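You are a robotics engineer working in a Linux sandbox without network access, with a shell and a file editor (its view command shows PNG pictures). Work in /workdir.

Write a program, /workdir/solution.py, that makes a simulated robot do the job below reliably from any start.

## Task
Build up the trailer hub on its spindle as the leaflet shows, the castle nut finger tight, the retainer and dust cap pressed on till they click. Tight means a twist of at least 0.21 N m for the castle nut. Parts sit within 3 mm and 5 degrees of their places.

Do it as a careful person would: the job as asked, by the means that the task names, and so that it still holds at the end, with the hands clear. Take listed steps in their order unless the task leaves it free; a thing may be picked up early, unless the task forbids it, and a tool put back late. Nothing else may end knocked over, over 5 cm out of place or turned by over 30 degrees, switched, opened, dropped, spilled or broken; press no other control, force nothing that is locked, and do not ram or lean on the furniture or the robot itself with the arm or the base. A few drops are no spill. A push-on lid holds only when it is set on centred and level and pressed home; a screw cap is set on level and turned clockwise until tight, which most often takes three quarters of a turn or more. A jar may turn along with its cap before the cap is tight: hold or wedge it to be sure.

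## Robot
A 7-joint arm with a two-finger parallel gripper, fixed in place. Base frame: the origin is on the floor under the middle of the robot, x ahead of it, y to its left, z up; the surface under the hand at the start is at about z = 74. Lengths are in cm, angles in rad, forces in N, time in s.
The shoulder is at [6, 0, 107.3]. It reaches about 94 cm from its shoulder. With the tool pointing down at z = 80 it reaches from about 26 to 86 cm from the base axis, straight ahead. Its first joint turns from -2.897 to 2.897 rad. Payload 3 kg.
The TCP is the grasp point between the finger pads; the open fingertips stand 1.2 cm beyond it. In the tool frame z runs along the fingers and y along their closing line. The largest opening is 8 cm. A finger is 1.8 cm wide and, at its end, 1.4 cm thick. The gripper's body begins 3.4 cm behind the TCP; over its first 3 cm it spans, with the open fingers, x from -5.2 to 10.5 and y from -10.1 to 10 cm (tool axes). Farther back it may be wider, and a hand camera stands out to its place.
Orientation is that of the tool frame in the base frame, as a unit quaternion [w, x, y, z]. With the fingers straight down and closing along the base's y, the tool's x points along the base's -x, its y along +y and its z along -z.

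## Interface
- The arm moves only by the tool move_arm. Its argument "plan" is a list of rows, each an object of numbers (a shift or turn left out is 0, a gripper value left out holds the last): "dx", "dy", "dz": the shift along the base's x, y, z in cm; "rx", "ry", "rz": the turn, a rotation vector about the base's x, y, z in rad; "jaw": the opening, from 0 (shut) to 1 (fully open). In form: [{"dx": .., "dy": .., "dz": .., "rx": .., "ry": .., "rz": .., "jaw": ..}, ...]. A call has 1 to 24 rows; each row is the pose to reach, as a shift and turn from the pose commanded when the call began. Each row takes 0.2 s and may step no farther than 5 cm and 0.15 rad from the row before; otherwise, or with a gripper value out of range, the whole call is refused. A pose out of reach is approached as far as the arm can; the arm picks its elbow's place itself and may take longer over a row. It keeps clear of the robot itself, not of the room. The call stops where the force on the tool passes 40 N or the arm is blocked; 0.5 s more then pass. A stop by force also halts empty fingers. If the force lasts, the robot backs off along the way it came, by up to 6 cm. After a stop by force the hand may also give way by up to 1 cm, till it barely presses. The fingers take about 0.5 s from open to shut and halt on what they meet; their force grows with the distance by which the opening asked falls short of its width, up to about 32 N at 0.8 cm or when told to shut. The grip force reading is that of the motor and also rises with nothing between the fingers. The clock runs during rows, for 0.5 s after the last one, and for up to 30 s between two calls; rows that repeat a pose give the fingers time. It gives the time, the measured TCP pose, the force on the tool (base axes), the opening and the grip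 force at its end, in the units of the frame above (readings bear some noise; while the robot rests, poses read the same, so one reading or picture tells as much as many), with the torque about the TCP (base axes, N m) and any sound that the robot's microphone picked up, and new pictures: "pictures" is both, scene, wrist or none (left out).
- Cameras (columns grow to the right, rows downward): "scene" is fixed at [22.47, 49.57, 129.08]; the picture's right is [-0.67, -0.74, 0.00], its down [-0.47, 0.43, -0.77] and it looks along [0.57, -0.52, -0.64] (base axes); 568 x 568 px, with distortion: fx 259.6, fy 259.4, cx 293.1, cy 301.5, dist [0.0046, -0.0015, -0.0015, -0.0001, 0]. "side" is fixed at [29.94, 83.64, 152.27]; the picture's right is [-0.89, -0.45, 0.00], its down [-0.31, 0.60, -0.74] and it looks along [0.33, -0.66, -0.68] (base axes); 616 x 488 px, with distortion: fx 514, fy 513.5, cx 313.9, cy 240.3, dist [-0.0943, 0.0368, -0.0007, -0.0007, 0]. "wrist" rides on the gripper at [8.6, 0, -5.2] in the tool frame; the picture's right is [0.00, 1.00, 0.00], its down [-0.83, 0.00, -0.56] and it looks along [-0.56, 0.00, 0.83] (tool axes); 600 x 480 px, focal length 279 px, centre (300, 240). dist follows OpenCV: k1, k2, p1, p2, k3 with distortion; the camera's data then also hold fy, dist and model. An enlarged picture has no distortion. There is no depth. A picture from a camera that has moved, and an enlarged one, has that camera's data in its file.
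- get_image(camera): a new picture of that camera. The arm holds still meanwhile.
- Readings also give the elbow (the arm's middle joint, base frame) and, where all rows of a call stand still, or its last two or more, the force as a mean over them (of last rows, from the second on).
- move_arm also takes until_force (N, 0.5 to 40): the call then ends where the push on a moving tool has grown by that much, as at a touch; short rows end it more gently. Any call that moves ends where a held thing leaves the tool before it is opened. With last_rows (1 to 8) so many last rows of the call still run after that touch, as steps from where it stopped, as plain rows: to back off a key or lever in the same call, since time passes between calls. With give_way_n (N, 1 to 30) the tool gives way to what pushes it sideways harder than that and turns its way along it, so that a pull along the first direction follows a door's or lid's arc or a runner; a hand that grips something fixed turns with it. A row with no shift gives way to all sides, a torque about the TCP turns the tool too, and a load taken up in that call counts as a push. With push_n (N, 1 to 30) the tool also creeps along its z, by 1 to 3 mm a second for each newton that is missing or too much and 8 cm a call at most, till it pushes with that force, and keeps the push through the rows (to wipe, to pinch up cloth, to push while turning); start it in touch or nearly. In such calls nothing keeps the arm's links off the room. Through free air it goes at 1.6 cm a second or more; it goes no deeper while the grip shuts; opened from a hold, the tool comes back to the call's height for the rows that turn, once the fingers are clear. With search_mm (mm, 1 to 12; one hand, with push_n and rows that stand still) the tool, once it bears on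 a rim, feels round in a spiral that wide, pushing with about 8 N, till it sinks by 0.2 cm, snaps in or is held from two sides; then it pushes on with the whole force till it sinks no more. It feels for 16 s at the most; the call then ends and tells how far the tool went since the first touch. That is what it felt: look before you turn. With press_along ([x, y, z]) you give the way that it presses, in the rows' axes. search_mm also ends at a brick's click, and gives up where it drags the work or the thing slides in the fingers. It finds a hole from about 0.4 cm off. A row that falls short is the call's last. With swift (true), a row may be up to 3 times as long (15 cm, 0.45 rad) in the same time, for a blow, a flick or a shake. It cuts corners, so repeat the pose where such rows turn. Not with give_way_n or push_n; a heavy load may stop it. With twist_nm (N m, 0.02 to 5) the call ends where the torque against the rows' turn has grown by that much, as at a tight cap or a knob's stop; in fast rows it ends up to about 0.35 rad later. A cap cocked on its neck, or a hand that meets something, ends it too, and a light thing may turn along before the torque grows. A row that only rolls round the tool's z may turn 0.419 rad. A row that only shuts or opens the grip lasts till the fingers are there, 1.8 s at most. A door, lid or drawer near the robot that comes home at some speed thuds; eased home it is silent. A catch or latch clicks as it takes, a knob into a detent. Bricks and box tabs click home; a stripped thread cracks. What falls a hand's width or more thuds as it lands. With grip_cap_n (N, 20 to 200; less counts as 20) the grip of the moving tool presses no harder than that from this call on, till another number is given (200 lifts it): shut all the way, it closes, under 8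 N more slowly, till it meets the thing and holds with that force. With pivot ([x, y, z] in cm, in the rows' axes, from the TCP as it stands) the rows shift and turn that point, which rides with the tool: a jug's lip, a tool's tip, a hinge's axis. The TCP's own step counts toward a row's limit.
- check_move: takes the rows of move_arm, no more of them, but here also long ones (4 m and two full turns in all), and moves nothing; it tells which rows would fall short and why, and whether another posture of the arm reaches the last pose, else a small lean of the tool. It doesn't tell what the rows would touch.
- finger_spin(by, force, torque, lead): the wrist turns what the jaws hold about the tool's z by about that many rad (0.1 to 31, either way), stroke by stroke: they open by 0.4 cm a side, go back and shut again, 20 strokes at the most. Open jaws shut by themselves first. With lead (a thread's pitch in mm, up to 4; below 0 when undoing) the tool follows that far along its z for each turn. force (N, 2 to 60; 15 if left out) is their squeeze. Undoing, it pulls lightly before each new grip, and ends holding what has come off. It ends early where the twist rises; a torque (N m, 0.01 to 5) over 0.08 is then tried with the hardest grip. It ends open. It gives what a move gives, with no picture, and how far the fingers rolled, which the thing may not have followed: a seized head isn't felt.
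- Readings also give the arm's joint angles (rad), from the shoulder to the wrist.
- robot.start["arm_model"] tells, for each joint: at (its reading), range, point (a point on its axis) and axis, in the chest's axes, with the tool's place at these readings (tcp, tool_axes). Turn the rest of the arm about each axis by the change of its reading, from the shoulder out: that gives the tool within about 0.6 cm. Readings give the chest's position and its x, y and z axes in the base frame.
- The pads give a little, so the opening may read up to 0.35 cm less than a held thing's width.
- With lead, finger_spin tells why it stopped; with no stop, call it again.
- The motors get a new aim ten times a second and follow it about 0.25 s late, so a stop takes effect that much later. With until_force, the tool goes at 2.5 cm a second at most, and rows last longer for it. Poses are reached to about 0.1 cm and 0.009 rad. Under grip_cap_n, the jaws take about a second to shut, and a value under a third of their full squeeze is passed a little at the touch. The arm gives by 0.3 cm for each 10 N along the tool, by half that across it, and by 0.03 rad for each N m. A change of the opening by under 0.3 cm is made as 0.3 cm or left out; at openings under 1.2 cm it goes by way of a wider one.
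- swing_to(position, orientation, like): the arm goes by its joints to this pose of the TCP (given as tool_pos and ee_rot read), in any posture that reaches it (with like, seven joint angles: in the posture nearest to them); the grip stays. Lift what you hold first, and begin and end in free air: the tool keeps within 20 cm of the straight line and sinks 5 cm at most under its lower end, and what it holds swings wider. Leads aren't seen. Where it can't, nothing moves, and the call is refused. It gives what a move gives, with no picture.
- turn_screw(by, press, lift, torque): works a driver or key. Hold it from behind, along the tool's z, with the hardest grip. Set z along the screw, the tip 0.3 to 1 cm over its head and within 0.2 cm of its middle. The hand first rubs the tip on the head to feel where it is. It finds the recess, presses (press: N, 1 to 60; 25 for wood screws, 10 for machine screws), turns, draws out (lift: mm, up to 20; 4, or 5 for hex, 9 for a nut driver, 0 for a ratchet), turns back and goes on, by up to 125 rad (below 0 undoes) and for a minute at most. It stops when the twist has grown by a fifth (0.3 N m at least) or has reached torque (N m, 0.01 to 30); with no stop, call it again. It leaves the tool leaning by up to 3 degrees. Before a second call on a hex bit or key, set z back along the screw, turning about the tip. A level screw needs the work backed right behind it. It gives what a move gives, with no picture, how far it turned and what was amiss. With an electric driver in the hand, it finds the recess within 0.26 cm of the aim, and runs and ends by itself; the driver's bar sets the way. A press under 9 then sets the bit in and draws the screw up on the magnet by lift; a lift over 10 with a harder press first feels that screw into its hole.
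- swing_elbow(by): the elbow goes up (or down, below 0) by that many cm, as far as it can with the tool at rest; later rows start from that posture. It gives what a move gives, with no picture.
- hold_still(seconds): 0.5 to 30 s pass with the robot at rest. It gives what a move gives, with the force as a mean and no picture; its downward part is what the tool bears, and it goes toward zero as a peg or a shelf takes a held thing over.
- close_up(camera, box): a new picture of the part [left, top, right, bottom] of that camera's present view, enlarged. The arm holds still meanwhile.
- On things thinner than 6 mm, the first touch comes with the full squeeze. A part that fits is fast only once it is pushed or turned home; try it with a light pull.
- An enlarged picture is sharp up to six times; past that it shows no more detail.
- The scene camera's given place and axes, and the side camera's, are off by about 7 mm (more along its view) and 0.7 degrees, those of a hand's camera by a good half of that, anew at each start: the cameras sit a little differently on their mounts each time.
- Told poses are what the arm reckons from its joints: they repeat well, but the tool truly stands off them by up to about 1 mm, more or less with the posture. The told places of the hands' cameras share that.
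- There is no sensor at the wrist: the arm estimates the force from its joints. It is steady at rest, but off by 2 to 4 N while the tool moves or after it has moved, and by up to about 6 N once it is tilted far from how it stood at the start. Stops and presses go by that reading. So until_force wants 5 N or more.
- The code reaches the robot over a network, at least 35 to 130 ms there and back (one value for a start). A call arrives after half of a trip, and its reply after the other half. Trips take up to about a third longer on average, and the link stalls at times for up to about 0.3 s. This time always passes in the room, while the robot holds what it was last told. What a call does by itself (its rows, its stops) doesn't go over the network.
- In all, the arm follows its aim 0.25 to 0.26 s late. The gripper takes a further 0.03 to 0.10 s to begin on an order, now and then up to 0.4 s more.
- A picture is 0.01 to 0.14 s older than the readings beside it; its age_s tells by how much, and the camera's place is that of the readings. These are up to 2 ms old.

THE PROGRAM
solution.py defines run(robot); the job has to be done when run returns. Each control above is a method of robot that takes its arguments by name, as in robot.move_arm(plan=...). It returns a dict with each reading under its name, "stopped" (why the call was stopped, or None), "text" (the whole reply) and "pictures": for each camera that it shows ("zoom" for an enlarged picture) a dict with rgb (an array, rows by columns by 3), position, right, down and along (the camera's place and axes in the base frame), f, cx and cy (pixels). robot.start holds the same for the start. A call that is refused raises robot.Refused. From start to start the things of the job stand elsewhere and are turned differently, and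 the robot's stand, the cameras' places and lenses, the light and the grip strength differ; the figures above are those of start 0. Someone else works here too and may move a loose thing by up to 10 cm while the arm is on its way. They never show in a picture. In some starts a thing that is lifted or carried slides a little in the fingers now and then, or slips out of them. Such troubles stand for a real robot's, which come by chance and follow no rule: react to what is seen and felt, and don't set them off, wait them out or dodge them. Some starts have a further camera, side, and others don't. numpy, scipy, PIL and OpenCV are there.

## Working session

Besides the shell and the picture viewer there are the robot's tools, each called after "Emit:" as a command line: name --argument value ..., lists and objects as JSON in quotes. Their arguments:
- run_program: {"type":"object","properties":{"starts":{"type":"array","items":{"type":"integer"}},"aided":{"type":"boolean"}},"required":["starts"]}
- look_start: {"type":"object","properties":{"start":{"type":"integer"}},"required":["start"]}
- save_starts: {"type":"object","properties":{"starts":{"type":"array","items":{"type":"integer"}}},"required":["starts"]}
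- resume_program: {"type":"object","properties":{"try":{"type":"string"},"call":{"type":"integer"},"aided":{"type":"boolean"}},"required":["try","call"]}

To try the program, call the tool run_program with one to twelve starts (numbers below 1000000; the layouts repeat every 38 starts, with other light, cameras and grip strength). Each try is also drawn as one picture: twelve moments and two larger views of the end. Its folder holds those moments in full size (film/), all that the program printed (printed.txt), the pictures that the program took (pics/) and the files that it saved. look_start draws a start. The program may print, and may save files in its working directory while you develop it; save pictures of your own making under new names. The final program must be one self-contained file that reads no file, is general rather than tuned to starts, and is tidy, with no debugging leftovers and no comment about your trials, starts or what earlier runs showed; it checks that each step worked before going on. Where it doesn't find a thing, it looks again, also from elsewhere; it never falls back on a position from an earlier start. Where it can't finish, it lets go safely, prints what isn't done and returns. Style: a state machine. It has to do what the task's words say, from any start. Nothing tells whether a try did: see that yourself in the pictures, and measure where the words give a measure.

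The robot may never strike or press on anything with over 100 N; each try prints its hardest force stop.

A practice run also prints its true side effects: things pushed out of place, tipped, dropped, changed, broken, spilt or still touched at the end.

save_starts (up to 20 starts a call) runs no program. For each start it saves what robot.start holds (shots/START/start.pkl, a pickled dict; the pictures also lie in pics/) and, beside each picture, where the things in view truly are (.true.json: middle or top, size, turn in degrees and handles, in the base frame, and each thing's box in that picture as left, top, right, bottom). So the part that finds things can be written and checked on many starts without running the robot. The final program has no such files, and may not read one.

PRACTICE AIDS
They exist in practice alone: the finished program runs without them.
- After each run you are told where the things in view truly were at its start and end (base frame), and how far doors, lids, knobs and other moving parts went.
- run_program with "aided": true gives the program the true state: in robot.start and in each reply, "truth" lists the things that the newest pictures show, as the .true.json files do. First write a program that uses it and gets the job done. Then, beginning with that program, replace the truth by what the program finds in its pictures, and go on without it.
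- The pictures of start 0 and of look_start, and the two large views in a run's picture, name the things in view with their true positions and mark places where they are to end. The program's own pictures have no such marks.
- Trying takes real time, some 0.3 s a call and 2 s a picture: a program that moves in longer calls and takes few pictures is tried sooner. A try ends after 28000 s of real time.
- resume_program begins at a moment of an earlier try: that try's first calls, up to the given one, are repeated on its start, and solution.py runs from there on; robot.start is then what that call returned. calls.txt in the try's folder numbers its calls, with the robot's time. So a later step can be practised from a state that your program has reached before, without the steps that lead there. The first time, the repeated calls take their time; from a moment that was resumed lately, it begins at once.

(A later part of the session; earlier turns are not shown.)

Emit:
run_program --starts '[28,29,30,31,32,33,34,35,36,37]'

```text
start 28: the program ran to its end; ended at 477 s after 226 calls; force stops 0; side effects: none; picture: runs/112_start28/film.png
truly, at the start (base frame, cm): grease seal middle [62.3, 51.8, 74.4], turned 28.0 degrees; taper bearing middle [52.9, 24.3, 74.7], turned 60.0 degrees; wheel hub middle [67.2, 38.2, 78.0], turned 49.0 degrees; taper bearing middle [51.5, 14.3, 74.8], turned 103.0 degrees; spindle washer middle [51.8, 0.1, 75.7], turned 126.0 degrees; castle nut middle [69.1, 10.2, 74.9], turned 159.0 degrees; nut retainer middle [75.1, 13.2, 74.5], turned -163.0 degrees; dust cap middle [77.6, -5.0, 75.6], turned 35.0 degrees
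truly, at the end (base frame, cm): grease seal middle [68.0, 25.0, 78.2], turned 97.0 degrees; taper bearing middle [68.0, 25.0, 79.5], turned 53.0 degrees; wheel hub middle [68.0, 25.0, 82.4], turned 21.0 degrees; taper bearing middle [68.0, 25.0, 85.0], turned 111.0 degrees; spindle washer middle [67.9, 25.0, 85.9], turned 115.0 degrees; castle nut middle [68.0, 25.0, 86.9], turned 165.0 degrees; nut retainer middle [68.0, 25.0, 88.0], turned 97.0 degrees; dust cap middle [68.0, 25.0, 87.5], turned 61.0 degrees; leaflet middle [98.2, 19.8, 87.3], turned -86.0 degrees
The hub is built up.

start 29: the program ran to its end; ended at 380 s after 189 calls; force stops 1, the hardest at 40 N; side effects: none; picture: runs/112_start29/film.png
truly, at the start (base frame, cm): grease seal middle [59.3, 51.4, 74.4], turned -107.0 degrees; taper bearing middle [90.7, 24.1, 74.7], turned 152.0 degrees; wheel hub middle [58.6, 29.4, 78.0], turned 12.0 degrees; taper bearing middle [65.8, 14.9, 74.8], turned 128.0 degrees; spindle washer middle [57.0, 1.3, 75.7], turned 59.0 degrees; castle nut middle [77.2, 13.5, 74.9], turned -178.0 degrees; nut retainer middle [85.0, 31.2, 74.5], turned -113.0 degrees; dust cap middle [73.0, 40.9, 75.6], turned 15.0 degrees
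truly, at the end (base frame, cm): grease seal middle [73.0, 25.0, 78.2], turned -132.0 degrees; taper bearing middle [90.7, 24.1, 74.7], turned 152.0 degrees; wheel hub middle [53.2, 49.8, 78.0], turned 47.0 degrees; taper bearing middle [65.8, 14.9, 74.8], turned 128.0 degrees; spindle washer middle [57.0, 1.3, 75.7], turned 59.0 degrees; castle nut middle [77.2, 13.5, 74.9], turned -178.0 degrees; nut retainer middle [85.0, 31.2, 74.5], turned -113.0 degrees; dust cap middle [73.0, 40.9, 75.6], turned 15.0 degrees; washer rest middle [57.0, 1.3, 74.8], turned -31.0 degrees
Stopped: the inner bearing couldn't be fitted. Not fitted: inner bearing, wheel hub, outer bearing, spindle washer, castle nut, nut retainer, dust cap.

start 30: the program ran to its end; ended at 516 s after 252 calls; force stops 0; side effects: none; picture: runs/112_start30/film.png
truly, at the start (base frame, cm): grease seal middle [51.5, 28.8, 74.4], turned 27.0 degrees; taper bearing middle [65.3, 48.5, 74.7], turned -43.0 degrees; wheel hub middle [46.1, 57.2, 78.0], turned -114.0 degrees; taper bearing middle [74.7, 17.4, 74.8], turned 72.0 degrees; spindle washer middle [74.7, 8.8, 75.7], turned 83.0 degrees; castle nut middle [60.1, 38.6, 74.9], turned -126.0 degrees; nut retainer middle [63.4, 10.3, 74.5], turned 173.0 degrees; dust cap middle [82.9, 31.5, 75.6], turned -156.0 degrees
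truly, at the end (base frame, cm): grease seal middle [68.0, 35.0, 78.2], turned 28.0 degrees; taper bearing middle [68.0, 35.0, 79.5], turned -67.0 degrees; wheel hub middle [68.0, 35.0, 82.4], turned -151.0 degrees; taper bearing middle [68.0, 35.0, 85.0], turned 27.0 degrees; spindle washer middle [68.0, 35.0, 85.9], turned 121.0 degrees; castle nut middle [68.0, 35.0, 86.9], turned -73.0 degrees; nut retainer middle [68.0, 35.0, 88.0], turned -167.0 degrees; dust cap middle [68.0, 35.0, 87.4], turned 46.0 degrees; leaflet middle [100.6, 42.6, 87.3], turned -87.0 degrees; washer rest middle [74.7, 8.8, 74.8], turned -7.0 degrees
The hub is built up.

start 31: the program ran to its end; ended at 536 s after 261 calls; force stops 0; side effects: none; picture: runs/112_start31/film.png
truly, at the start (base frame, cm): grease seal middle [52.2, 22.0, 74.4], turned 21.0 degrees; taper bearing middle [78.8, 32.6, 74.7], turned 88.0 degrees; wheel hub middle [65.8, 47.0, 78.0], turned -166.0 degrees; taper bearing middle [56.4, 6.8, 74.8], turned 69.0 degrees; spindle washer middle [75.5, 9.8, 75.7], turned 108.0 degrees; castle nut middle [59.6, -11.9, 74.9], turned -141.0 degrees; nut retainer middle [80.9, 19.2, 74.5], turned 4.0 degrees; dust cap middle [75.7, -3.7, 75.6], turned 135.0 degrees
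truly, at the end (base frame, cm): grease seal middle [68.0, 25.0, 78.2], turned 17.0 degrees; taper bearing middle [68.0, 25.0, 79.5], turned 113.0 degrees; wheel hub middle [68.0, 25.0, 82.4], turned -158.0 degrees; taper bearing middle [68.0, 25.0, 85.0], turned 85.0 degrees; spindle washer middle [68.0, 25.0, 85.9], turned 115.0 degrees; castle nut middle [68.0, 25.0, 86.9], turned -138.0 degrees; nut retainer middle [68.0, 25.0, 88.0], turned 8.0 degrees; dust cap middle [68.0, 25.0, 87.4], turned 161.0 degrees; washer rest middle [75.5, 9.8, 74.8], turned 18.0 degrees; leaflet middle [98.2, 16.2, 87.3], turned -95.0 degrees
The hub is built up.

start 32: the program ran to its end; ended at 672 s after 335 calls; force stops 0; side effects: none; picture: runs/112_start32/film.png
truly, at the start (base frame, cm): grease seal middle [69.3, 15.1, 74.4], turned 150.0 degrees; taper bearing middle [59.7, 63.0, 74.7], turned -155.0 degrees; wheel hub middle [70.0, 48.8, 78.0], turned -31.0 degrees; taper bearing middle [56.4, 13.5, 74.8], turned 64.0 degrees; spindle washer middle [53.3, 4.3, 75.7], turned 124.0 degrees; castle nut middle [77.1, -4.2, 74.9], turned 104.0 degrees; nut retainer middle [53.5, 25.0, 74.5], turned 85.0 degrees; dust cap middle [84.0, 5.7, 75.6], turned -12.0 degrees
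truly, at the end (base frame, cm): grease seal middle [63.0, 30.0, 78.2], turned 170.0 degrees; taper bearing middle [63.0, 30.0, 79.5], turned 158.0 degrees; wheel hub middle [63.0, 30.1, 82.4], turned -62.0 degrees; taper bearing middle [63.0, 30.1, 85.0], turned 69.0 degrees; spindle washer middle [62.9, 30.0, 85.9], turned 122.0 degrees; castle nut middle [63.0, 30.0, 86.9], turned -19.0 degrees; nut retainer middle [63.0, 30.0, 88.0], turned 72.0 degrees; dust cap middle [63.0, 30.1, 87.4], turned -33.0 degrees; leaflet middle [91.6, 35.7, 87.3], turned -89.0 degrees; washer rest middle [53.3, 4.3, 74.8], turned 34.0 degrees
The hub is built up.

start 33: the program ran to its end; ended at 644 s after 275 calls; force stops 0; side effects: none; picture: runs/112_start33/film.png
truly, at the start (base frame, cm): grease seal middle [47.0, 16.1, 74.4], turned -59.0 degrees; taper bearing middle [52.4, 37.4, 74.7], turned 151.0 degrees; wheel hub middle [73.1, 46.1, 78.0], turned -154.0 degrees; taper bearing middle [52.7, 2.3, 74.8], turned 62.0 degrees; spindle washer middle [43.6, -1.5, 75.7], turned 103.0 degrees; castle nut middle [70.5, 3.0, 74.9], turned 65.0 degrees; nut retainer middle [56.9, -6.2, 74.5], turned -142.0 degrees; dust cap middle [74.4, 16.1, 75.6], turned -126.0 degrees; washer rest middle [43.6, -1.5, 74.8], turned 13.0 degrees
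truly, at the end (base frame, cm): grease seal middle [63.0, 20.0, 78.2], turned -59.0 degrees; taper bearing middle [63.0, 20.0, 79.5], turned 135.0 degrees; wheel hub middle [63.0, 20.0, 82.4], turned -160.0 degrees; taper bearing middle [63.0, 20.0, 85.0], turned 79.0 degrees; spindle washer middle [63.1, 20.0, 85.9], turned 110.0 degrees; castle nut middle [63.0, 20.0, 86.9], turned 97.0 degrees; nut retainer middle [63.0, 20.0, 88.0], turned -116.0 degrees; dust cap middle [63.0, 20.0, 87.4], turned -134.0 degrees; leaflet middle [95.2, 26.5, 87.3], turned -93.0 degrees
The hub is built up.

start 34: the program ran to its end; ended at 574 s after 273 calls; force stops 0; side effects: none; picture: runs/112_start34/film.png
truly, at the start (base frame, cm): grease seal middle [48.3, 66.1, 74.4], turned -113.0 degrees; taper bearing middle [46.6, 54.3, 74.7], turned -132.0 degrees; wheel hub middle [33.3, 41.8, 78.0], turned -142.0 degrees; taper bearing middle [66.5, 30.5, 74.8], turned 108.0 degrees; spindle washer middle [68.4, 16.9, 75.7], turned 137.0 degrees; castle nut middle [73.2, 52.0, 74.9], turned 45.0 degrees; nut retainer middle [78.4, 32.3, 74.5], turned -97.0 degrees; dust cap middle [43.7, 27.8, 75.6], turned -44.0 degrees
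truly, at the end (base frame, cm): grease seal middle [58.7, 44.5, 78.2], turned -129.0 degrees; taper bearing middle [58.7, 44.5, 79.5], turned -135.0 degrees; wheel hub middle [58.6, 44.5, 82.4], turned -140.0 degrees; taper bearing middle [58.7, 44.5, 85.0], turned 60.0 degrees; spindle washer middle [58.7, 44.5, 85.9], turned 134.0 degrees; castle nut middle [58.7, 44.5, 86.9], turned -55.0 degrees; nut retainer middle [58.7, 44.5, 88.0], turned -80.0 degrees; dust cap middle [58.6, 44.5, 87.4], turned -39.0 degrees; leaflet middle [77.6, 73.3, 87.3], turned -45.0 degrees
The hub is built up.

start 35: the program ran to its end; ended at 529 s after 254 calls; force stops 0; side effects: none; picture: runs/112_start35/film.png
truly, at the start (base frame, cm): grease seal middle [74.9, 41.1, 74.4], turned 139.0 degrees; taper bearing middle [76.9, 28.4, 74.7], turned 27.0 degrees; wheel hub middle [44.8, 47.8, 78.0], turned 131.0 degrees; taper bearing middle [59.2, 6.0, 74.8], turned 58.0 degrees; spindle washer middle [48.5, -3.7, 75.7], turned 121.0 degrees; castle nut middle [75.5, -3.6, 74.9], turned -64.0 degrees; nut retainer middle [75.8, 10.7, 74.5], turned 18.0 degrees; dust cap middle [40.3, 21.2, 75.6], turned 61.0 degrees; washer rest middle [48.5, -3.7, 74.8], turned 31.0 degrees
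truly, at the end (base frame, cm): grease seal middle [63.0, 20.0, 78.2], turned -32.0 degrees; taper bearing middle [63.0, 20.0, 79.5], turned 45.0 degrees; wheel hub middle [63.1, 20.0, 82.4], turned 109.0 degrees; taper bearing middle [63.0, 20.0, 85.0], turned 13.0 degrees; spindle washer middle [63.0, 20.0, 85.9], turned 111.0 degrees; castle nut middle [63.0, 20.0, 86.9], turned 157.0 degrees; nut retainer middle [63.0, 20.0, 88.0], turned 33.0 degrees; dust cap middle [63.1, 20.0, 87.4], turned 48.0 degrees; leaflet middle [93.7, 11.7, 87.3], turned -90.0 degrees; washer rest middle [48.5, -3.7, 74.8], turned 31.0 degrees
The hub is built up.

start 36: the program ran to its end; ended at 574 s after 272 calls; force stops 0; side effects: none; picture: runs/112_start36/film.png
truly, at the start (base frame, cm): grease seal middle [82.9, 21.4, 74.4], turned 89.0 degrees; taper bearing middle [54.3, 8.1, 74.7], turned -150.0 degrees; wheel hub middle [72.5, 9.3, 78.0], turned 160.0 degrees; taper bearing middle [62.8, -23.4, 74.8], turned 103.0 degrees; spindle washer middle [50.8, -27.3, 75.7], turned 69.0 degrees; castle nut middle [58.7, -1.2, 74.9], turned 34.0 degrees; nut retainer middle [55.8, -7.9, 74.5], turned 136.0 degrees; dust cap middle [80.1, -11.0, 75.6], turned -38.0 degrees; washer rest middle [50.8, -27.3, 74.8], turned -21.0 degrees
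truly, at the end (base frame, cm): grease seal middle [68.0, -5.0, 78.2], turned -178.0 degrees; taper bearing middle [68.0, -5.0, 79.5], turned -157.0 degrees; wheel hub middle [68.0, -5.0, 82.4], turned 175.0 degrees; taper bearing middle [68.0, -5.0, 85.0], turned 120.0 degrees; spindle washer middle [67.9, -4.9, 85.9], turned 100.0 degrees; castle nut middle [68.0, -5.0, 86.9], turned 12.0 degrees; nut retainer middle [68.0, -5.0, 88.0], turned 128.0 degrees; dust cap middle [68.0, -5.0, 87.4], turned -169.0 degrees; leaflet middle [100.9, -6.4, 87.3], turned -91.0 degrees
The hub is built up.

start 37: the program ran to its end; ended at 576 s after 271 calls; force stops 0; side effects: none; picture: runs/112_start37/film.png
truly, at the start (base frame, cm): grease seal middle [63.8, 36.7, 74.4], turned 62.0 degrees; taper bearing middle [75.5, 32.0, 74.7], turned -46.0 degrees; wheel hub middle [66.0, 50.6, 78.0], turned 156.0 degrees; taper bearing middle [59.6, 11.4, 74.8], turned 123.0 degrees; spindle washer middle [69.4, 5.5, 75.7], turned 64.0 degrees; castle nut middle [74.5, 16.5, 74.9], turned -137.0 degrees; nut retainer middle [54.1, 20.6, 74.5], turned 18.0 degrees; dust cap middle [63.7, -8.3, 75.6], turned -108.0 degrees; washer rest middle [69.4, 5.5, 74.8], turned -26.0 degrees
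truly, at the end (base frame, cm): grease seal middle [63.0, 25.0, 78.2], turned -42.0 degrees; taper bearing middle [63.0, 25.0, 79.5], turned -22.0 degrees; wheel hub middle [63.0, 25.0, 82.4], turned 113.0 degrees; taper bearing middle [63.0, 25.0, 85.0], turned 59.0 degrees; spindle washer middle [63.0, 25.0, 85.9], turned 113.0 degrees; castle nut middle [63.0, 25.0, 86.9], turned 101.0 degrees; nut retainer middle [63.0, 25.0, 88.0], turned 17.0 degrees; dust cap middle [63.0, 25.0, 87.4], turned -77.0 degrees; washer rest middle [69.4, 5.5, 74.8], turned -26.0 degrees; leaflet middle [93.8, 22.5, 87.3], turned -86.0 degrees
The hub is built up.
```

```bash
cd /workdir; ls; ls runs/112_start29; cat runs/112_start29/printed.txt | tail -20; wc -l src/*.py
```

```text
dev
fallback_v2.py
final_v1.py
final_v2.py
pics
runs
shots
solution.py
src
src_v1
src_v2
src_v3
src_v4
src_v5
src_v6
src_v7
start0
calls.txt
film
film.png
pics
printed.txt
solution.py
Stopped: the inner bearing couldn't be fitted. Not fitted: inner bearing, wheel hub, outer bearing, spindle washer, castle nut, nut retainer, dust cap.
  502 src/a_vision.py
  187 src/b_arm.py
  283 src/c_plan.py
  634 src/d_job.py
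 1606 total
```

View /workdir/runs/112_start29/film.png

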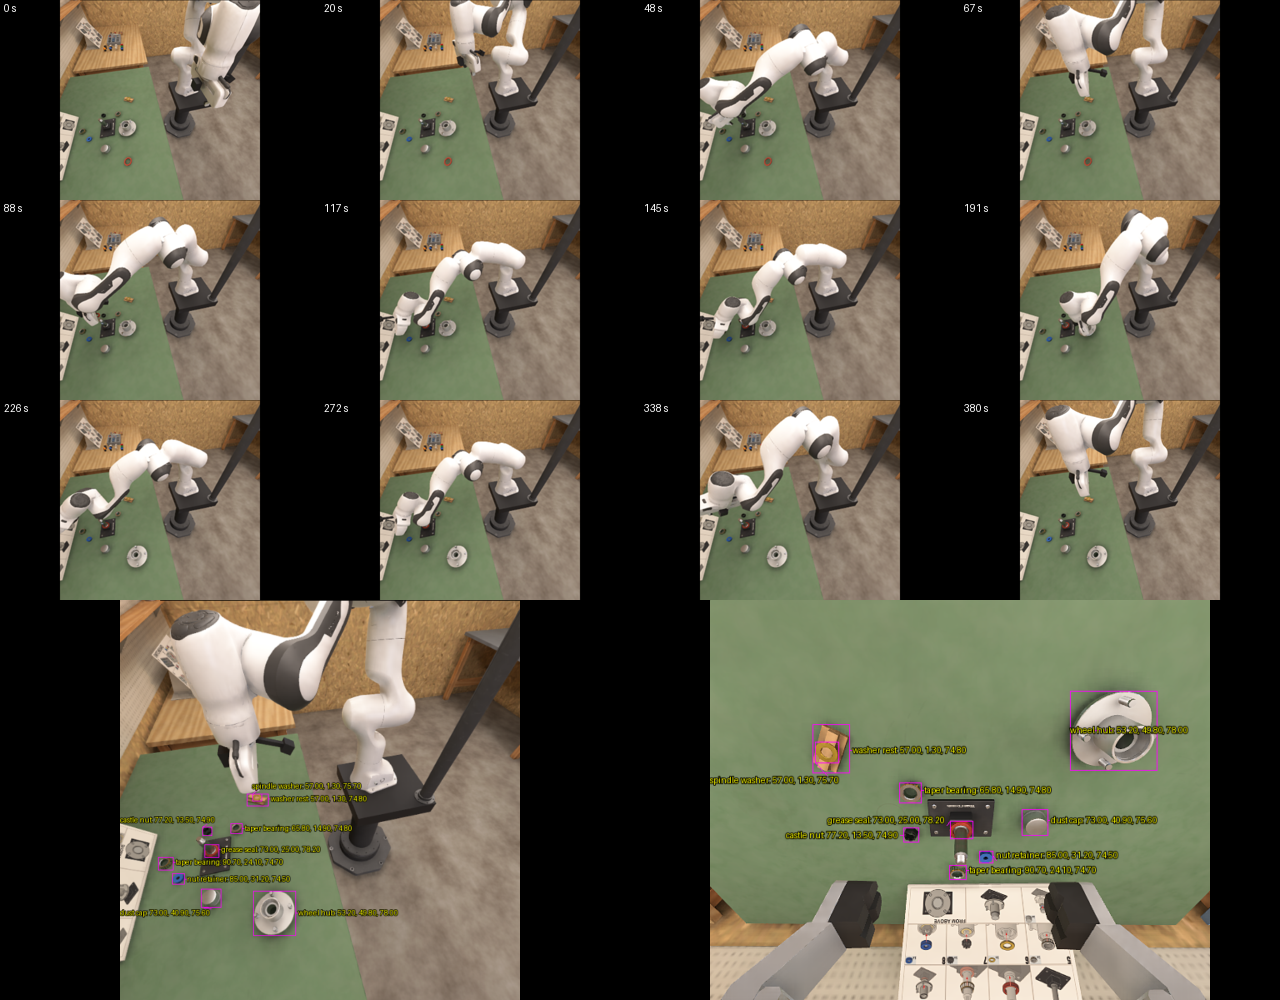

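```bash
cd /workdir; cat src/c_plan.py; cat src/b_arm.py
```

```text
# ---------------------------------------------------------------- the parts and the room for the hand

@dataclass(eq=False)
class Part:
    name: str
    look: str
    shape: Shape
    width: float                         # between the fingers
    grip: float                          # height of the TCP over its foot
    seat: float                          # height of its foot over the bench once it is fitted
    touch: float                         # and where it first bears when it is lowered
    fitting: str = "slip"                # "slip", "screw" or "press"
    squash: float = 0.0                  # a soft part is squeezed by just this much
    slant: float = 0.0                   # pads that lie flat along a thin wall may cling to it, so they cross it aslant

    @property
    def opening(self):
        """Of the fingers round it."""
        return min(self.width + 2.0, 8.0)

    def lies_alike(self, one, other):
        """Whether a grasp for one of these poses suits the other."""
        spin = wrap(one.yaw - other.yaw, self.shape.period) if self.shape.period and one.tilt < 0.1 else 0
        shift = np.linalg.norm(one.middle(self.shape) - other.middle(self.shape))
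        return shift < 0.7 and np.linalg.norm(one.axis - other.axis) < 0.15 and abs(spin) < 0.15

    def columns(self, pose):
        """Upright cylinders (x, y, radius, top) that enclose the part."""
        x, y, z = pose.middle(self.shape)
        if self.shape is HUB:
            return [(x, y, radius, pose.foot[2] + top) for radius, top in ((6.2, 2.0), (5.7, 4.8), (2.85, 8.0))]
        return [(x, y, 4.6 if on_rest(self, pose) else self.shape.radius, z + self.shape.depth(np.pi - pose.tilt))]


PARTS = [Part("grease seal", "seal", SEAL, 4.6, 1.35, 3.8, 3.8, squash=1.1),
         Part("inner bearing", "bearing", NARROW_END_UP, 4.4, 1.0, 4.7, 4.7),
         Part("wheel hub", "hub", HUB, 5.7, 6.3, 4.35, 4.35),
         Part("outer bearing", "bearing", WIDE_END_UP, 4.4, 1.8, 10.2, 10.2),
         Part("spindle washer", "washer", WASHER, 3.8, 0.95, 11.7, 11.7),
         Part("castle nut", "nut", NUT, 2.9, 1.8, 12.0, 13.0, "screw"),
         Part("nut retainer", "retainer", RETAINER, 3.3, 1.35, 13.5, 13.8, "press"),
         Part("dust cap", "cap", CAP, 4.7, 2.4, 11.77, 12.22, "press", slant=0.22)]
WHEEL_HUB, NUT_RETAINER, DUST_CAP = PARTS[2], PARTS[6], PARTS[7]
PLATE_HEIGHT, FLANGE_HEIGHT = 0.8, 2.0
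REST_HEIGHT = 1.6                        # of the wooden rail that the washer lies on
ARM_LENGTH = 71.94                       # from the shoulder to the wrist, stretched
GRASP_TILTS = (0, 0.12, 0.22, 0.33, 0.42, 0.5, 0.58, -0.12, -0.22, -0.33, -0.44, -0.55, -0.66, -0.78, -0.9, -1.0)
GRASP_SHORTS = (0, 0.4, 0.8, 1.2)        # a tilted hand may stay this far short of the part's middle
RELEASE_TILTS = np.linspace(-1.0, 0.5, 76)
TIPPING_COST = 12.0                      # of pushing a lying part upright instead of gripping it
NO_WAY = 999.0                           # the cost of a pose that the hand can't take


def on_rest(part, pose):
    return part.shape is WASHER and abs(pose.foot[2] - BENCH - REST_HEIGHT) < 0.4 and pose.tilt < 0.1


def rail_yaw(view, washer):
    """The direction in which the wooden rest under the washer is longest."""
    offsets = level_grid(5.0, 0.2)
    wood = view.sample(view.colours()["wood"], (washer.foot - REST_HEIGHT / 2 * UP + offsets)[None])[0]
    wood *= np.linalg.norm(offsets, axis=1) < 5.0
    if wood.sum() < 50:
        return 0.0
    spread = np.cov(offsets[:, :2].T, aweights=wood)
    return 0.5 * np.arctan2(2 * spread[0, 1], spread[0, 0] - spread[1, 1])


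def box_points(x, y, z, spacing=1.6):
    sides = [np.linspace(low, high, int(np.ceil((high - low) / spacing)) + 1) for low, high in (x, y, z)]
    return np.array(list(product(*sides)))


HAND_BODY = np.vstack([box_points((-3.2, 3.2), (-10.1, 10.1), (-3.4, -3.4)),
                       box_points((-5.2, -5.2), (-10.1, 10.1), (-4.2, -4.2)),
                       box_points((-5.2, 3.2), (-10.1, 10.1), (-11, -5.9), 2.9),
                       box_points((4.8, 8.0), (-3.5, 3.5), (-3.4, -3.4)),
                       box_points((9.8, 9.8), (-3.5, 3.5), (-4.9, -4.9)),
                       box_points((6, 11.5), (-3.5, 3.5), (-11, -6.8), 3.0)])


def finger_points(opening):
    inner = opening / 2
    finger = np.vstack([box_points((-0.9, 0.9), (inner, inner + 1.5), (-1.0, TIP), 2.2),
                        box_points((-1.0, 1.0), (inner, inner + 3.2), (-2.2, -2.2), 2.0)])
    return np.vstack([finger, finger * [1, -1, 1]])


def hand_depth(tilt):
    """How far the fingertips, or at a steep tilt the hand's body, reach under the TCP."""
    sine, cosine = np.abs(np.sin(tilt)), np.cos(tilt)
    body = np.where(tilt < 0, 5.15 * sine - 4.4 * cosine, 9.75 * sine - 5.05 * cosine)
    return np.maximum(TIP * cosine + 0.9 * sine, body)


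def wrist_of(positions, axes):
    """Where the wrist's middle is for each pose of the tool."""
    along = axes[:, :, 2]
    knuckle = positions - 20.7 * along
    out = knuckle - SHOULDER
    return knuckle - 8.8 * unit(out - (out * along).sum(1, keepdims=True) * along)


def within_reach(positions, axes):
    """For each pose of the tool, whether the arm's length and the wrist's roll and bend allow it.
    With the fingers pointing far outward the wrist is straight, and the forearm may roll down on to the bench."""
    roll = np.arctan2(-axes[:, 0, 1], axes[:, 1, 1]) - bearing(positions)
    stretch = np.linalg.norm(wrist_of(positions, axes) - SHOULDER, axis=1)
    outward = np.arcsin((unit((positions - SHOULDER) * [1, 1, 0]) * axes[:, :, 2]).sum(1))
    return ((np.abs(wrap(roll - ROLL_MIDDLE)) < ROLL_REACH) & (stretch < ARM_LENGTH - 0.2)
            & (outward < np.minimum(0.013 * level_distance(positions, SHOULDER) - 0.14, 0.8)))


@dataclass
class Surroundings:
    columns: list                        # the things on the bench, as upright cylinders
    leaflet: Pose
    failed: list                         # poses of the tool that came to nothing

    def room(self, positions, axes, opening):
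        """For each pose of the tool, the least distance of hand and forearm from the things on the bench."""
        fingers = finger_points(opening)
        tool_points = np.vstack([fingers, HAND_BODY, np.outer([-13, -18, -23], UP)])
        wrist = wrist_of(positions, axes)
        back = unit(SHOULDER - wrist)
        left = unit(np.cross(axes[:, :, 2], back))
        forearm = [wrist + along * back + side * left for along in (0, 5, 10, 15, 20) for side in (-0.5, 3.5, 7.5)]
        points = np.concatenate([positions[:, None] + np.einsum("nij,kj->nki", axes, tool_points),
                                 np.stack(forearm, 1)], 1).astype(np.float32)
        radii = np.r_[np.zeros(len(tool_points) - 3), np.full(3, 5.0), np.full(len(forearm), 5.3)]
        ahead, aside, above = np.moveaxis(self.leaflet.local(points), -1, 0)
        gaps = np.maximum(above * np.sin(LEAFLET_SLOPE) - ahead * np.cos(LEAFLET_SLOPE),
                          np.abs(aside) - LEAFLET_REACH - 0.5)
        gaps[:, len(fingers):] = np.minimum(gaps, above + 1.0)[:, len(fingers):]
        for x, y, radius, top in self.columns:
            out, over = np.hypot(points[..., 0] - x, points[..., 1] - y) - radius, points[..., 2] - top
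            gap = np.where((out > 0) & (over > 0), np.hypot(out, over), np.maximum(out, over))
            if radius < 1.3:             # no point lies far inside the thin spindle, and yet it stops the hand
                gap = np.minimum(gap, 4 * gap)
            gaps = np.minimum(gaps, gap)
        return (gaps - radii).min(1)

    def crowding(self, spots, radius):
        """For each spot on the bench, how much room the hand would lack round a thing of that radius."""
        gaps = [level_distance(spots, np.array([x, y, 0])) - size - (11 if top > BENCH + 4 else 5)
                for x, y, size, top in self.columns]
        gaps.append(-self.leaflet.local(spots)[:, 0] - 12)
        return np.maximum(radius - np.min(gaps, axis=0), 0)

    def cost(self, positions, axes, opening):
        """For each pose of the tool, what speaks against it: little room, or an earlier failure like it."""
        room = self.room(positions, axes, opening)
        cost = 2 * np.maximum(2 - room, 0) + 12 * np.maximum(0.7 - room, 0) + NO_WAY * (room < -2.5)
        for pose in self.failed:
            unlike = ((positions - pose.foot) ** 2).sum(1) / 16 + 4 * ((axes - pose.axes) ** 2).sum((1, 2))
            cost = cost + 6 * np.exp(-unlike)
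        return cost


@dataclass
class Grasp:
    axes: np.ndarray
    shift: np.ndarray                    # of the TCP from the part's middle
    cost: float
    direct: bool = False                 # the part can go straight on to the spindle in this grasp
    stroke: tuple = ()                   # or it isn't gripped at all, but tipped up along these further shifts

    def tool_pose(self, part, place):
        return Pose(place.middle(part.shape) + self.shift, self.axes)


def closing_directions(part, pose):
    """A yaw of the tool that suits the part, and the period after which another does (0: all do)."""
    if np.sin(pose.tilt) > 0.1:
        return np.arctan2(pose.axis[1], pose.axis[0]), np.pi
    if on_rest(part, pose):
        return pose.yaw, np.pi
    if part.shape.period:
        return pose.yaw + np.pi / 2, part.shape.period
    return bearing(pose.foot), 0.0


def plan_grasp(part, pose, surroundings, floor=BENCH):
    """The grasp that reaches the part with room to spare and lets the hand stand it most nearly upright.
    The TCP stays above the floor."""
    shape, middle = part.shape, pose.middle(part.shape)
    support = middle[2] - shape.depth(pose.tilt)
    facing, period = closing_directions(part, pose)
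    yaws, tilts, shorts = np.array(list(product(facing + np.arange(24) * np.pi / 12, GRASP_TILTS, GRASP_SHORTS))).T
    sine, cosine = np.abs(np.sin(tilts)), np.cos(tilts)
    askew = np.abs(wrap(yaws - facing, period)) if period else 0 * yaws
    able = (shorts == 0) | (tilts != 0) & (shorts < TIP * sine + 0.9 * cosine - 0.45)
    too_askew = askew > (0.55 if on_rest(part, pose) else 0.3)
    able &= ~too_askew | (0.1 < np.sin(pose.tilt) < 0.6)    # a part that just leans gives way to the fingers
    if pose.place(np.outer(shape.widest, UP))[:, 2].max() < support + 0.45 and not on_rest(part, pose):
        able &= shorts == 0              # only the lowest corner of a tilted finger meets such a low rim
        shorts = TIP * sine - 0.65 * cosine
    ahead = np.c_[np.cos(yaws), np.sin(yaws), 0 * yaws]
    anchor = pose.place(part.grip * UP) if pose.tilt < 0.1 or shape is HUB else middle
    positions = anchor - (shorts * np.sign(tilts))[:, None] * ahead
    lowest = BENCH + hand_depth(tilts) if on_rest(part, pose) else support + hand_depth(tilts) - 0.2
    positions[:, 2] = np.maximum(max(anchor[2], floor), lowest)
    axes = np.array([tool_axes(yaw, tilt) for yaw, tilt in zip(yaws, tilts)])
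    able &= within_reach(positions, axes)
    lean = np.arctan2(ahead @ pose.axis, pose.axis[2])
    able &= np.abs(wrap(lean + tilts, np.pi)) > part.slant - 0.04
    left_over = np.abs(wrap((lean + tilts)[:, None] - RELEASE_TILTS)).min(1)
    plain = (np.abs(tilts) == part.slant) & (shorts <= 0)
    cost = (2 * ~plain + 4 * np.abs(tilts) + 3 * np.maximum(shorts, 0) + 5 * askew + 8 * too_askew
            + 12 * left_over + 0.3 * np.abs(wrap(yaws - bearing(middle))) + NO_WAY * ~able)
    cost[able] += surroundings.cost(positions[able], axes[able], part.opening)
    best = cost.argmin()
    direct = plain[best] and pose.tilt < 0.1 and (askew[best] < 0.1 or shape is not NUT)
    return Grasp(axes[best], positions[best] - middle, cost[best], direct)


def plan_stroke(path, yaw, askews, middle, surroundings):
    """The cheapest way to run the shut fingers along the path, with the tool turned off that yaw by one of askews."""
    outward, options = np.cross(heading(bearing(middle)), UP), []
    for askew, lean in product(askews, (0, 0.15, 0.3, 0.45, 0.6)):
        axes = np.tile(turn(lean * outward) @ tool_axes(yaw + askew), (len(path), 1, 1))
        cost = (TIPPING_COST + 4 * lean + 3 * abs(wrap(askew, np.pi / 2))
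                + (surroundings.cost(path, axes, 0) + NO_WAY * ~within_reach(path, axes)).max())
        options.append(Grasp(axes[0], path[0] - middle, cost, stroke=tuple(path[1:] - path[0])))
    return min(options, key=lambda grasp: grasp.cost)


def swung(point, pivot, ahead, angles):
    """The point's way as a thing tips ahead over the pivot."""
    return np.array([pivot + turn(angle * np.cross(UP, ahead)) @ (point - pivot) for angle in angles])


def plan_tipping(shape, pose, surroundings):
    """The stroke that pushes a lying part over its rim on to its foot."""
    back = unit(pose.axis * [1, 1, 0])
    down = shape.radius * (np.cos(pose.tilt) * back - np.sin(pose.tilt) * UP)
    rim = pose.place(shape.widest.min() * UP) + down
    edge = pose.place((FLANGE_HEIGHT if shape is HUB else shape.height) * UP) - down
    angles = np.linspace(0, pose.tilt + 0.2 - np.arctan(2 * shape.radius / shape.height), 16)
    path = swung(edge, rim, -back, angles) + 0.9 * back + 0.2 * UP
    return plan_stroke(np.array([path[0] + 2 * back, *path]), np.arctan2(back[1], back[0]), np.arange(12) * np.pi / 6,
                       pose.middle(shape), surroundings)


def plan_toppling(pose, surroundings):
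    """The stroke that presses down the flange of a hub that stands upside down, till it lies on its side.
    It needs room ahead, to be tipped on to its foot from there."""
    end, options = pose.place(HUB.height * UP), []
    for yaw in np.arange(24) * np.pi / 12:
        ahead = heading(yaw)
        arc = swung(pose.place(1.2 * UP) + 5.0 * ahead, end + 2.85 * ahead, ahead, np.linspace(0, 0.75, 12))
        path = np.vstack([arc[0] + UP, arc, arc[-1] + np.outer(np.arange(0.6, 6, 0.6), ahead)]) + 0.9 * ahead + TIP * UP
        grasp = plan_stroke(path, yaw + np.pi, [0], pose.middle(HUB), surroundings)
        way = end + np.outer([5, 10, 16], ahead)
        out_of_reach = max(abs(level_distance(way[-1], SHOULDER) - 56) - 8, 0)
        grasp.cost += surroundings.crowding(way, HUB.radius).mean() + out_of_reach
        options.append(grasp)
    return min(options, key=lambda grasp: grasp.cost)


def plan_set_down(part, held, start, chart, surroundings):
    """The tool's pose that stands the held part as upright as it can on a free spot within easy reach, or None."""
    shape = part.shape
    tilt = max(RELEASE_TILTS, key=lambda tilt: (tool_axes(0, tilt) @ held.axis)[2])
    standing = Pose(tool_axes(0, tilt) @ held.foot, tool_axes(0, tilt) @ held.axes)
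    height = max(shape.depth(standing.tilt) - standing.middle(shape)[2], hand_depth(tilt))
    grid, radius = chart.grid[::10, ::10], level_distance(chart.grid[::10, ::10], SHOULDER)
    near, far = (48, 56) if tilt < -0.6 else (42, 72)
    green, green_around = (chart.share("green", 0, 0, shape.radius + margin)[::10, ::10] for margin in (3, 10))
    free = (green > 0.97) & chart.seen[::10, ::10] & (radius > near) & (radius < far)
    spots = grid[free] + height * UP
    if not len(spots):
        return None
    spot_costs = (0.05 * level_distance(spots, start.foot) + surroundings.crowding(spots, shape.radius)
                  + 15 * (1 - green_around[free]))
    chosen, rolls = np.array(list(product(np.argsort(spot_costs)[:40], range(-3, 7)))).T
    positions = spots[chosen]
    axes = np.array([tool_axes(bearing(spot) + roll * np.pi / 6, tilt) for spot, roll in zip(positions, rolls)])
    cost = (spot_costs[chosen] + (0.1 + abs(tilt)) * np.abs(rolls) + NO_WAY * ~within_reach(positions, axes)
            + surroundings.cost(positions, axes, part.opening))
    return Pose(positions[cost.argmin()], axes[cost.argmin()]) if cost.min() < NO_WAY else None


# ---------------------------------------------------------------- arm and camera

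ROLL_MIDDLE, ROLL_REACH = 0.78, 2.65     # the yaws that the wrist allows, counted from the arm's bearing
TIP = 1.2                                # the fingertips stand this far beyond the TCP


class Interrupted(Exception):
    """A move through free air didn't get to its end."""


def bearing(point):
    return np.arctan2(point[..., 1], point[..., 0] - SHOULDER[0])


def tool_axes(yaw, tilt=0.0):
    """The fingers point down; a tilt above 0 lowers the camera's side of the hand."""
    return turn(yaw * UP) @ turn(-tilt * ACROSS) @ DOWN


def attitude(position, axes):
    """The tool's lean about x and y and its yaw, the yaw counted the way the wrist gets there."""
    lean = lean_of(-axes[:, 2])
    across = turn(-lean) @ axes[:, 1]
    middle = bearing(position) + ROLL_MIDDLE
    return lean + UP * (middle + wrap(np.arctan2(-across[0], across[1]) - middle))


def axes_of(attitude):
    return turn(attitude * [1, 1, 0]) @ tool_axes(attitude[2])


class Arm:
    """Moves the tool to poses in the base frame and keeps the newest readings."""

    def __init__(self, robot):
        self.robot = robot
        self.sounds, self.lost_hold, self.stuck = "", False, False
        self.read(robot.start)
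        self.first_pose, self.first_joints = self.pose, self.joints

    def read(self, reply, aim=None):
        """Takes in a reply. aim is the commanded position and attitude, if the call ran as planned.
        Rows count from the commanded pose, so that is followed here, evened out against the readings."""
        self.position, self.opening = np.array(reply["tool_pos"], float), reply["opening"]
        self.axes = Rotation.from_quat(np.roll(reply["ee_rot"], -1)).as_matrix()
        self.joints = np.array(reply["joint angles"], float)
        self.sounds += str(reply.get("heard") or "")
        self.lost_hold |= "left the tool" in (reply["stopped"] or "")
        reached = np.r_[self.position, attitude(self.position, self.axes)]
        if aim is None or reply["stopped"] or np.abs(reached - aim).max() > 0.35:
            self.aim, self.readings = reached, 1
        else:
            self.readings = min(self.readings + 1, 5)
            self.aim = aim + (reached - aim) / self.readings
        return reply

    @property
    def pose(self):
        return Pose(self.position, self.axes)

    @property
    def heard_click(self):
        return "snap" in self.sounds or "click" in self.sounds

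    def jaws(self, opening):
        """Sets the opening. A stop by force halts the fingers, so then it is asked for once more."""
        plan = [{"jaw": float(np.clip(opening / 8, 0, 1))}]
        for _ in range(2):
            if not self.read(self.robot.move_arm(plan=plan), self.aim)["stopped"]:
                break

    def push(self, force):
        """Presses straight down, giving way to the sides."""
        self.read(self.robot.move_arm(plan=[{}] * 8, push_n=force, press_along=[0, 0, -1], give_way_n=3))

    def spin(self, way, torque, lead):
        """Screws what is held on (way 1) or off (way -1) by some turns. Tells what stopped it, or None."""
        return self.read(self.robot.finger_spin(by=31 * way, force=15, torque=torque, lead=lead * way))["stopped"]

    def swing(self, pose, joints):
        """Swings the arm to the pose, in the posture nearest to these joint angles, if there is a way."""
        orientation = np.roll(Rotation.from_matrix(pose.axes).as_quat(), 1)
        with suppress(self.robot.Refused):
            self.read(self.robot.swing_to(position=pose.foot.tolist(), orientation=orientation.tolist(),
                                          like=joints.tolist()))

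    def follow(self, aims, **options):
        """Runs through these positions and attitudes in one call. Tells what stopped it, or None."""
        plan = []
        for aim in aims:
            rotation = Rotation.from_matrix(axes_of(aim[3:]) @ axes_of(self.aim[3:]).T).as_rotvec()
            row = np.r_[aim[:3] - self.aim[:3], rotation]
            plan.append(dict(zip(("dx", "dy", "dz", "rx", "ry", "rz"), map(float, row))))
        return self.read(self.robot.move_arm(plan=plan, **options), aims[-1])["stopped"]

    def move(self, position, axes=None, step=4.5, settle=0, **options):
        """Goes straight to the pose. Tells what stopped it on the way, or None."""
        goal = np.r_[position, attitude(position, axes_of(self.aim[3:]) if axes is None else axes)]
        for _ in range(12):
            way = goal - self.aim
            count = int(max(np.linalg.norm(way[:3]) / step, (np.linalg.norm(way[3:5]) + abs(way[5])) / 0.14)) + 1
            aims = [self.aim + way * k / count for k in range(1, count + 1)]
            if count <= 20:
                return self.follow(aims + [goal] * settle, **options)
            stopped = self.follow(aims[:20], **options)
            if stopped:
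                return stopped
        return "the arm doesn't get on"

    def go(self, position, axes=None, **options):
        stopped = self.move(position, axes, **options)
        self.stuck = not stopped and np.linalg.norm(self.position - position) > 1.0
        if stopped or self.stuck:
            raise Interrupted(stopped or "the pose is out of reach")

    def unwind(self, height):
        """Frees the arm from a posture in which it can't go on: up, level, and back to how it began."""
        self.move(at_height(self.position, max(self.position[2], height)), step=3.0)
        self.move(self.position, tool_axes(self.aim[5]))
        self.move(at_height(self.position, height + 15))
        if self.position[2] > height + 4:
            self.swing(self.first_pose, self.first_joints)

    def rise(self, height):
        if self.position[2] < height - 0.5:
            self.go(at_height(self.aim, height), step=3.0)

    def travel(self, position, axes, height):
        """Goes to the pose, crossing the bench no lower than that height."""
        self.rise(height)
        if position[2] < height - 0.5:
            self.go(at_height(position, height), axes)
        self.go(position, axes, settle=2)

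    def feel_down(self, position, axes=None, force=6.0, step=0.25):
        """Goes down slowly till it touches something. Tells how far above the goal it ended."""
        self.move(position, axes, step, until_force=force)
        return self.position[2] - position[2]

    def lower(self, position, axes, slack=0.5, step=0.25):
        """Tells whether it got down to the pose. The force reading may jump in free air, so it tries twice."""
        return any(self.feel_down(position, axes, force, step) < slack for force in (6, 12))


class Eye:
    """The hand camera."""

    def __init__(self, arm):
        self.arm, self.mount = arm, np.zeros(6)
        self.first = self.wide()

    def wide(self):
        return View(self.arm.robot.get_image(camera="wrist")["pictures"]["wrist"], self.mount)

    def close(self, shape, pose, margin):
        """An enlarged picture of the shape and that many cm round it."""
        points = self.arm.first_pose.place(self.arm.pose.local(pose.place(shape.above[0])))
        pixels, size = self.first.project(points), self.first.size
        extent = np.ptp(pixels, axis=0) + 2 * margin * self.first.scale(points.mean(0))
        box = np.round(size * np.clip((extent / size).max(), 1 / 6, 0.9) / 20) * 20
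        box = np.round(size * box[0] / size[0])
        corner = np.clip(np.round((pixels.min(0) + pixels.max(0) - box) / 2), 0, size - box)
        reply = self.arm.robot.close_up(camera="wrist", box=[int(v) for v in (*corner, *(corner + box))])
        return View(reply["pictures"]["zoom"], self.mount)

    def sees_edge_on(self, pose):
        """Seen so, a ring's edges are straight, and any straight edges would pass for them."""
        camera = self.arm.pose.place(self.arm.first_pose.local(self.first.camera()[0]))
        return abs(pose.axis @ unit(camera - pose.foot)) < 0.12

    def calibrate(self, sightings):
        """Sets the camera's mount so that all sightings, each (view, points, pixels), show one spindle,
        and gives that spindle."""
        def spindle_at(x):
            return Pose(at_height(x[6:8], BENCH), turn(x[8] * UP))

        def misfit(x):
            errors = [(view.project(spindle_at(x).place(points), x[:6]) - pixels).ravel() / np.sqrt(len(points))
                      for view, _, points, pixels in sightings]
            return np.concatenate([*errors, x[:3] / [0.35, 0.35, 0.75], x[3:6] / 0.005])

        last = sightings[-1][1]
        x = least_squares(misfit, np.r_[self.mount, last.foot[:2], last.yaw], x_scale="jac").x
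        self.mount[:] = x[:6]
        return spindle_at(x)
```

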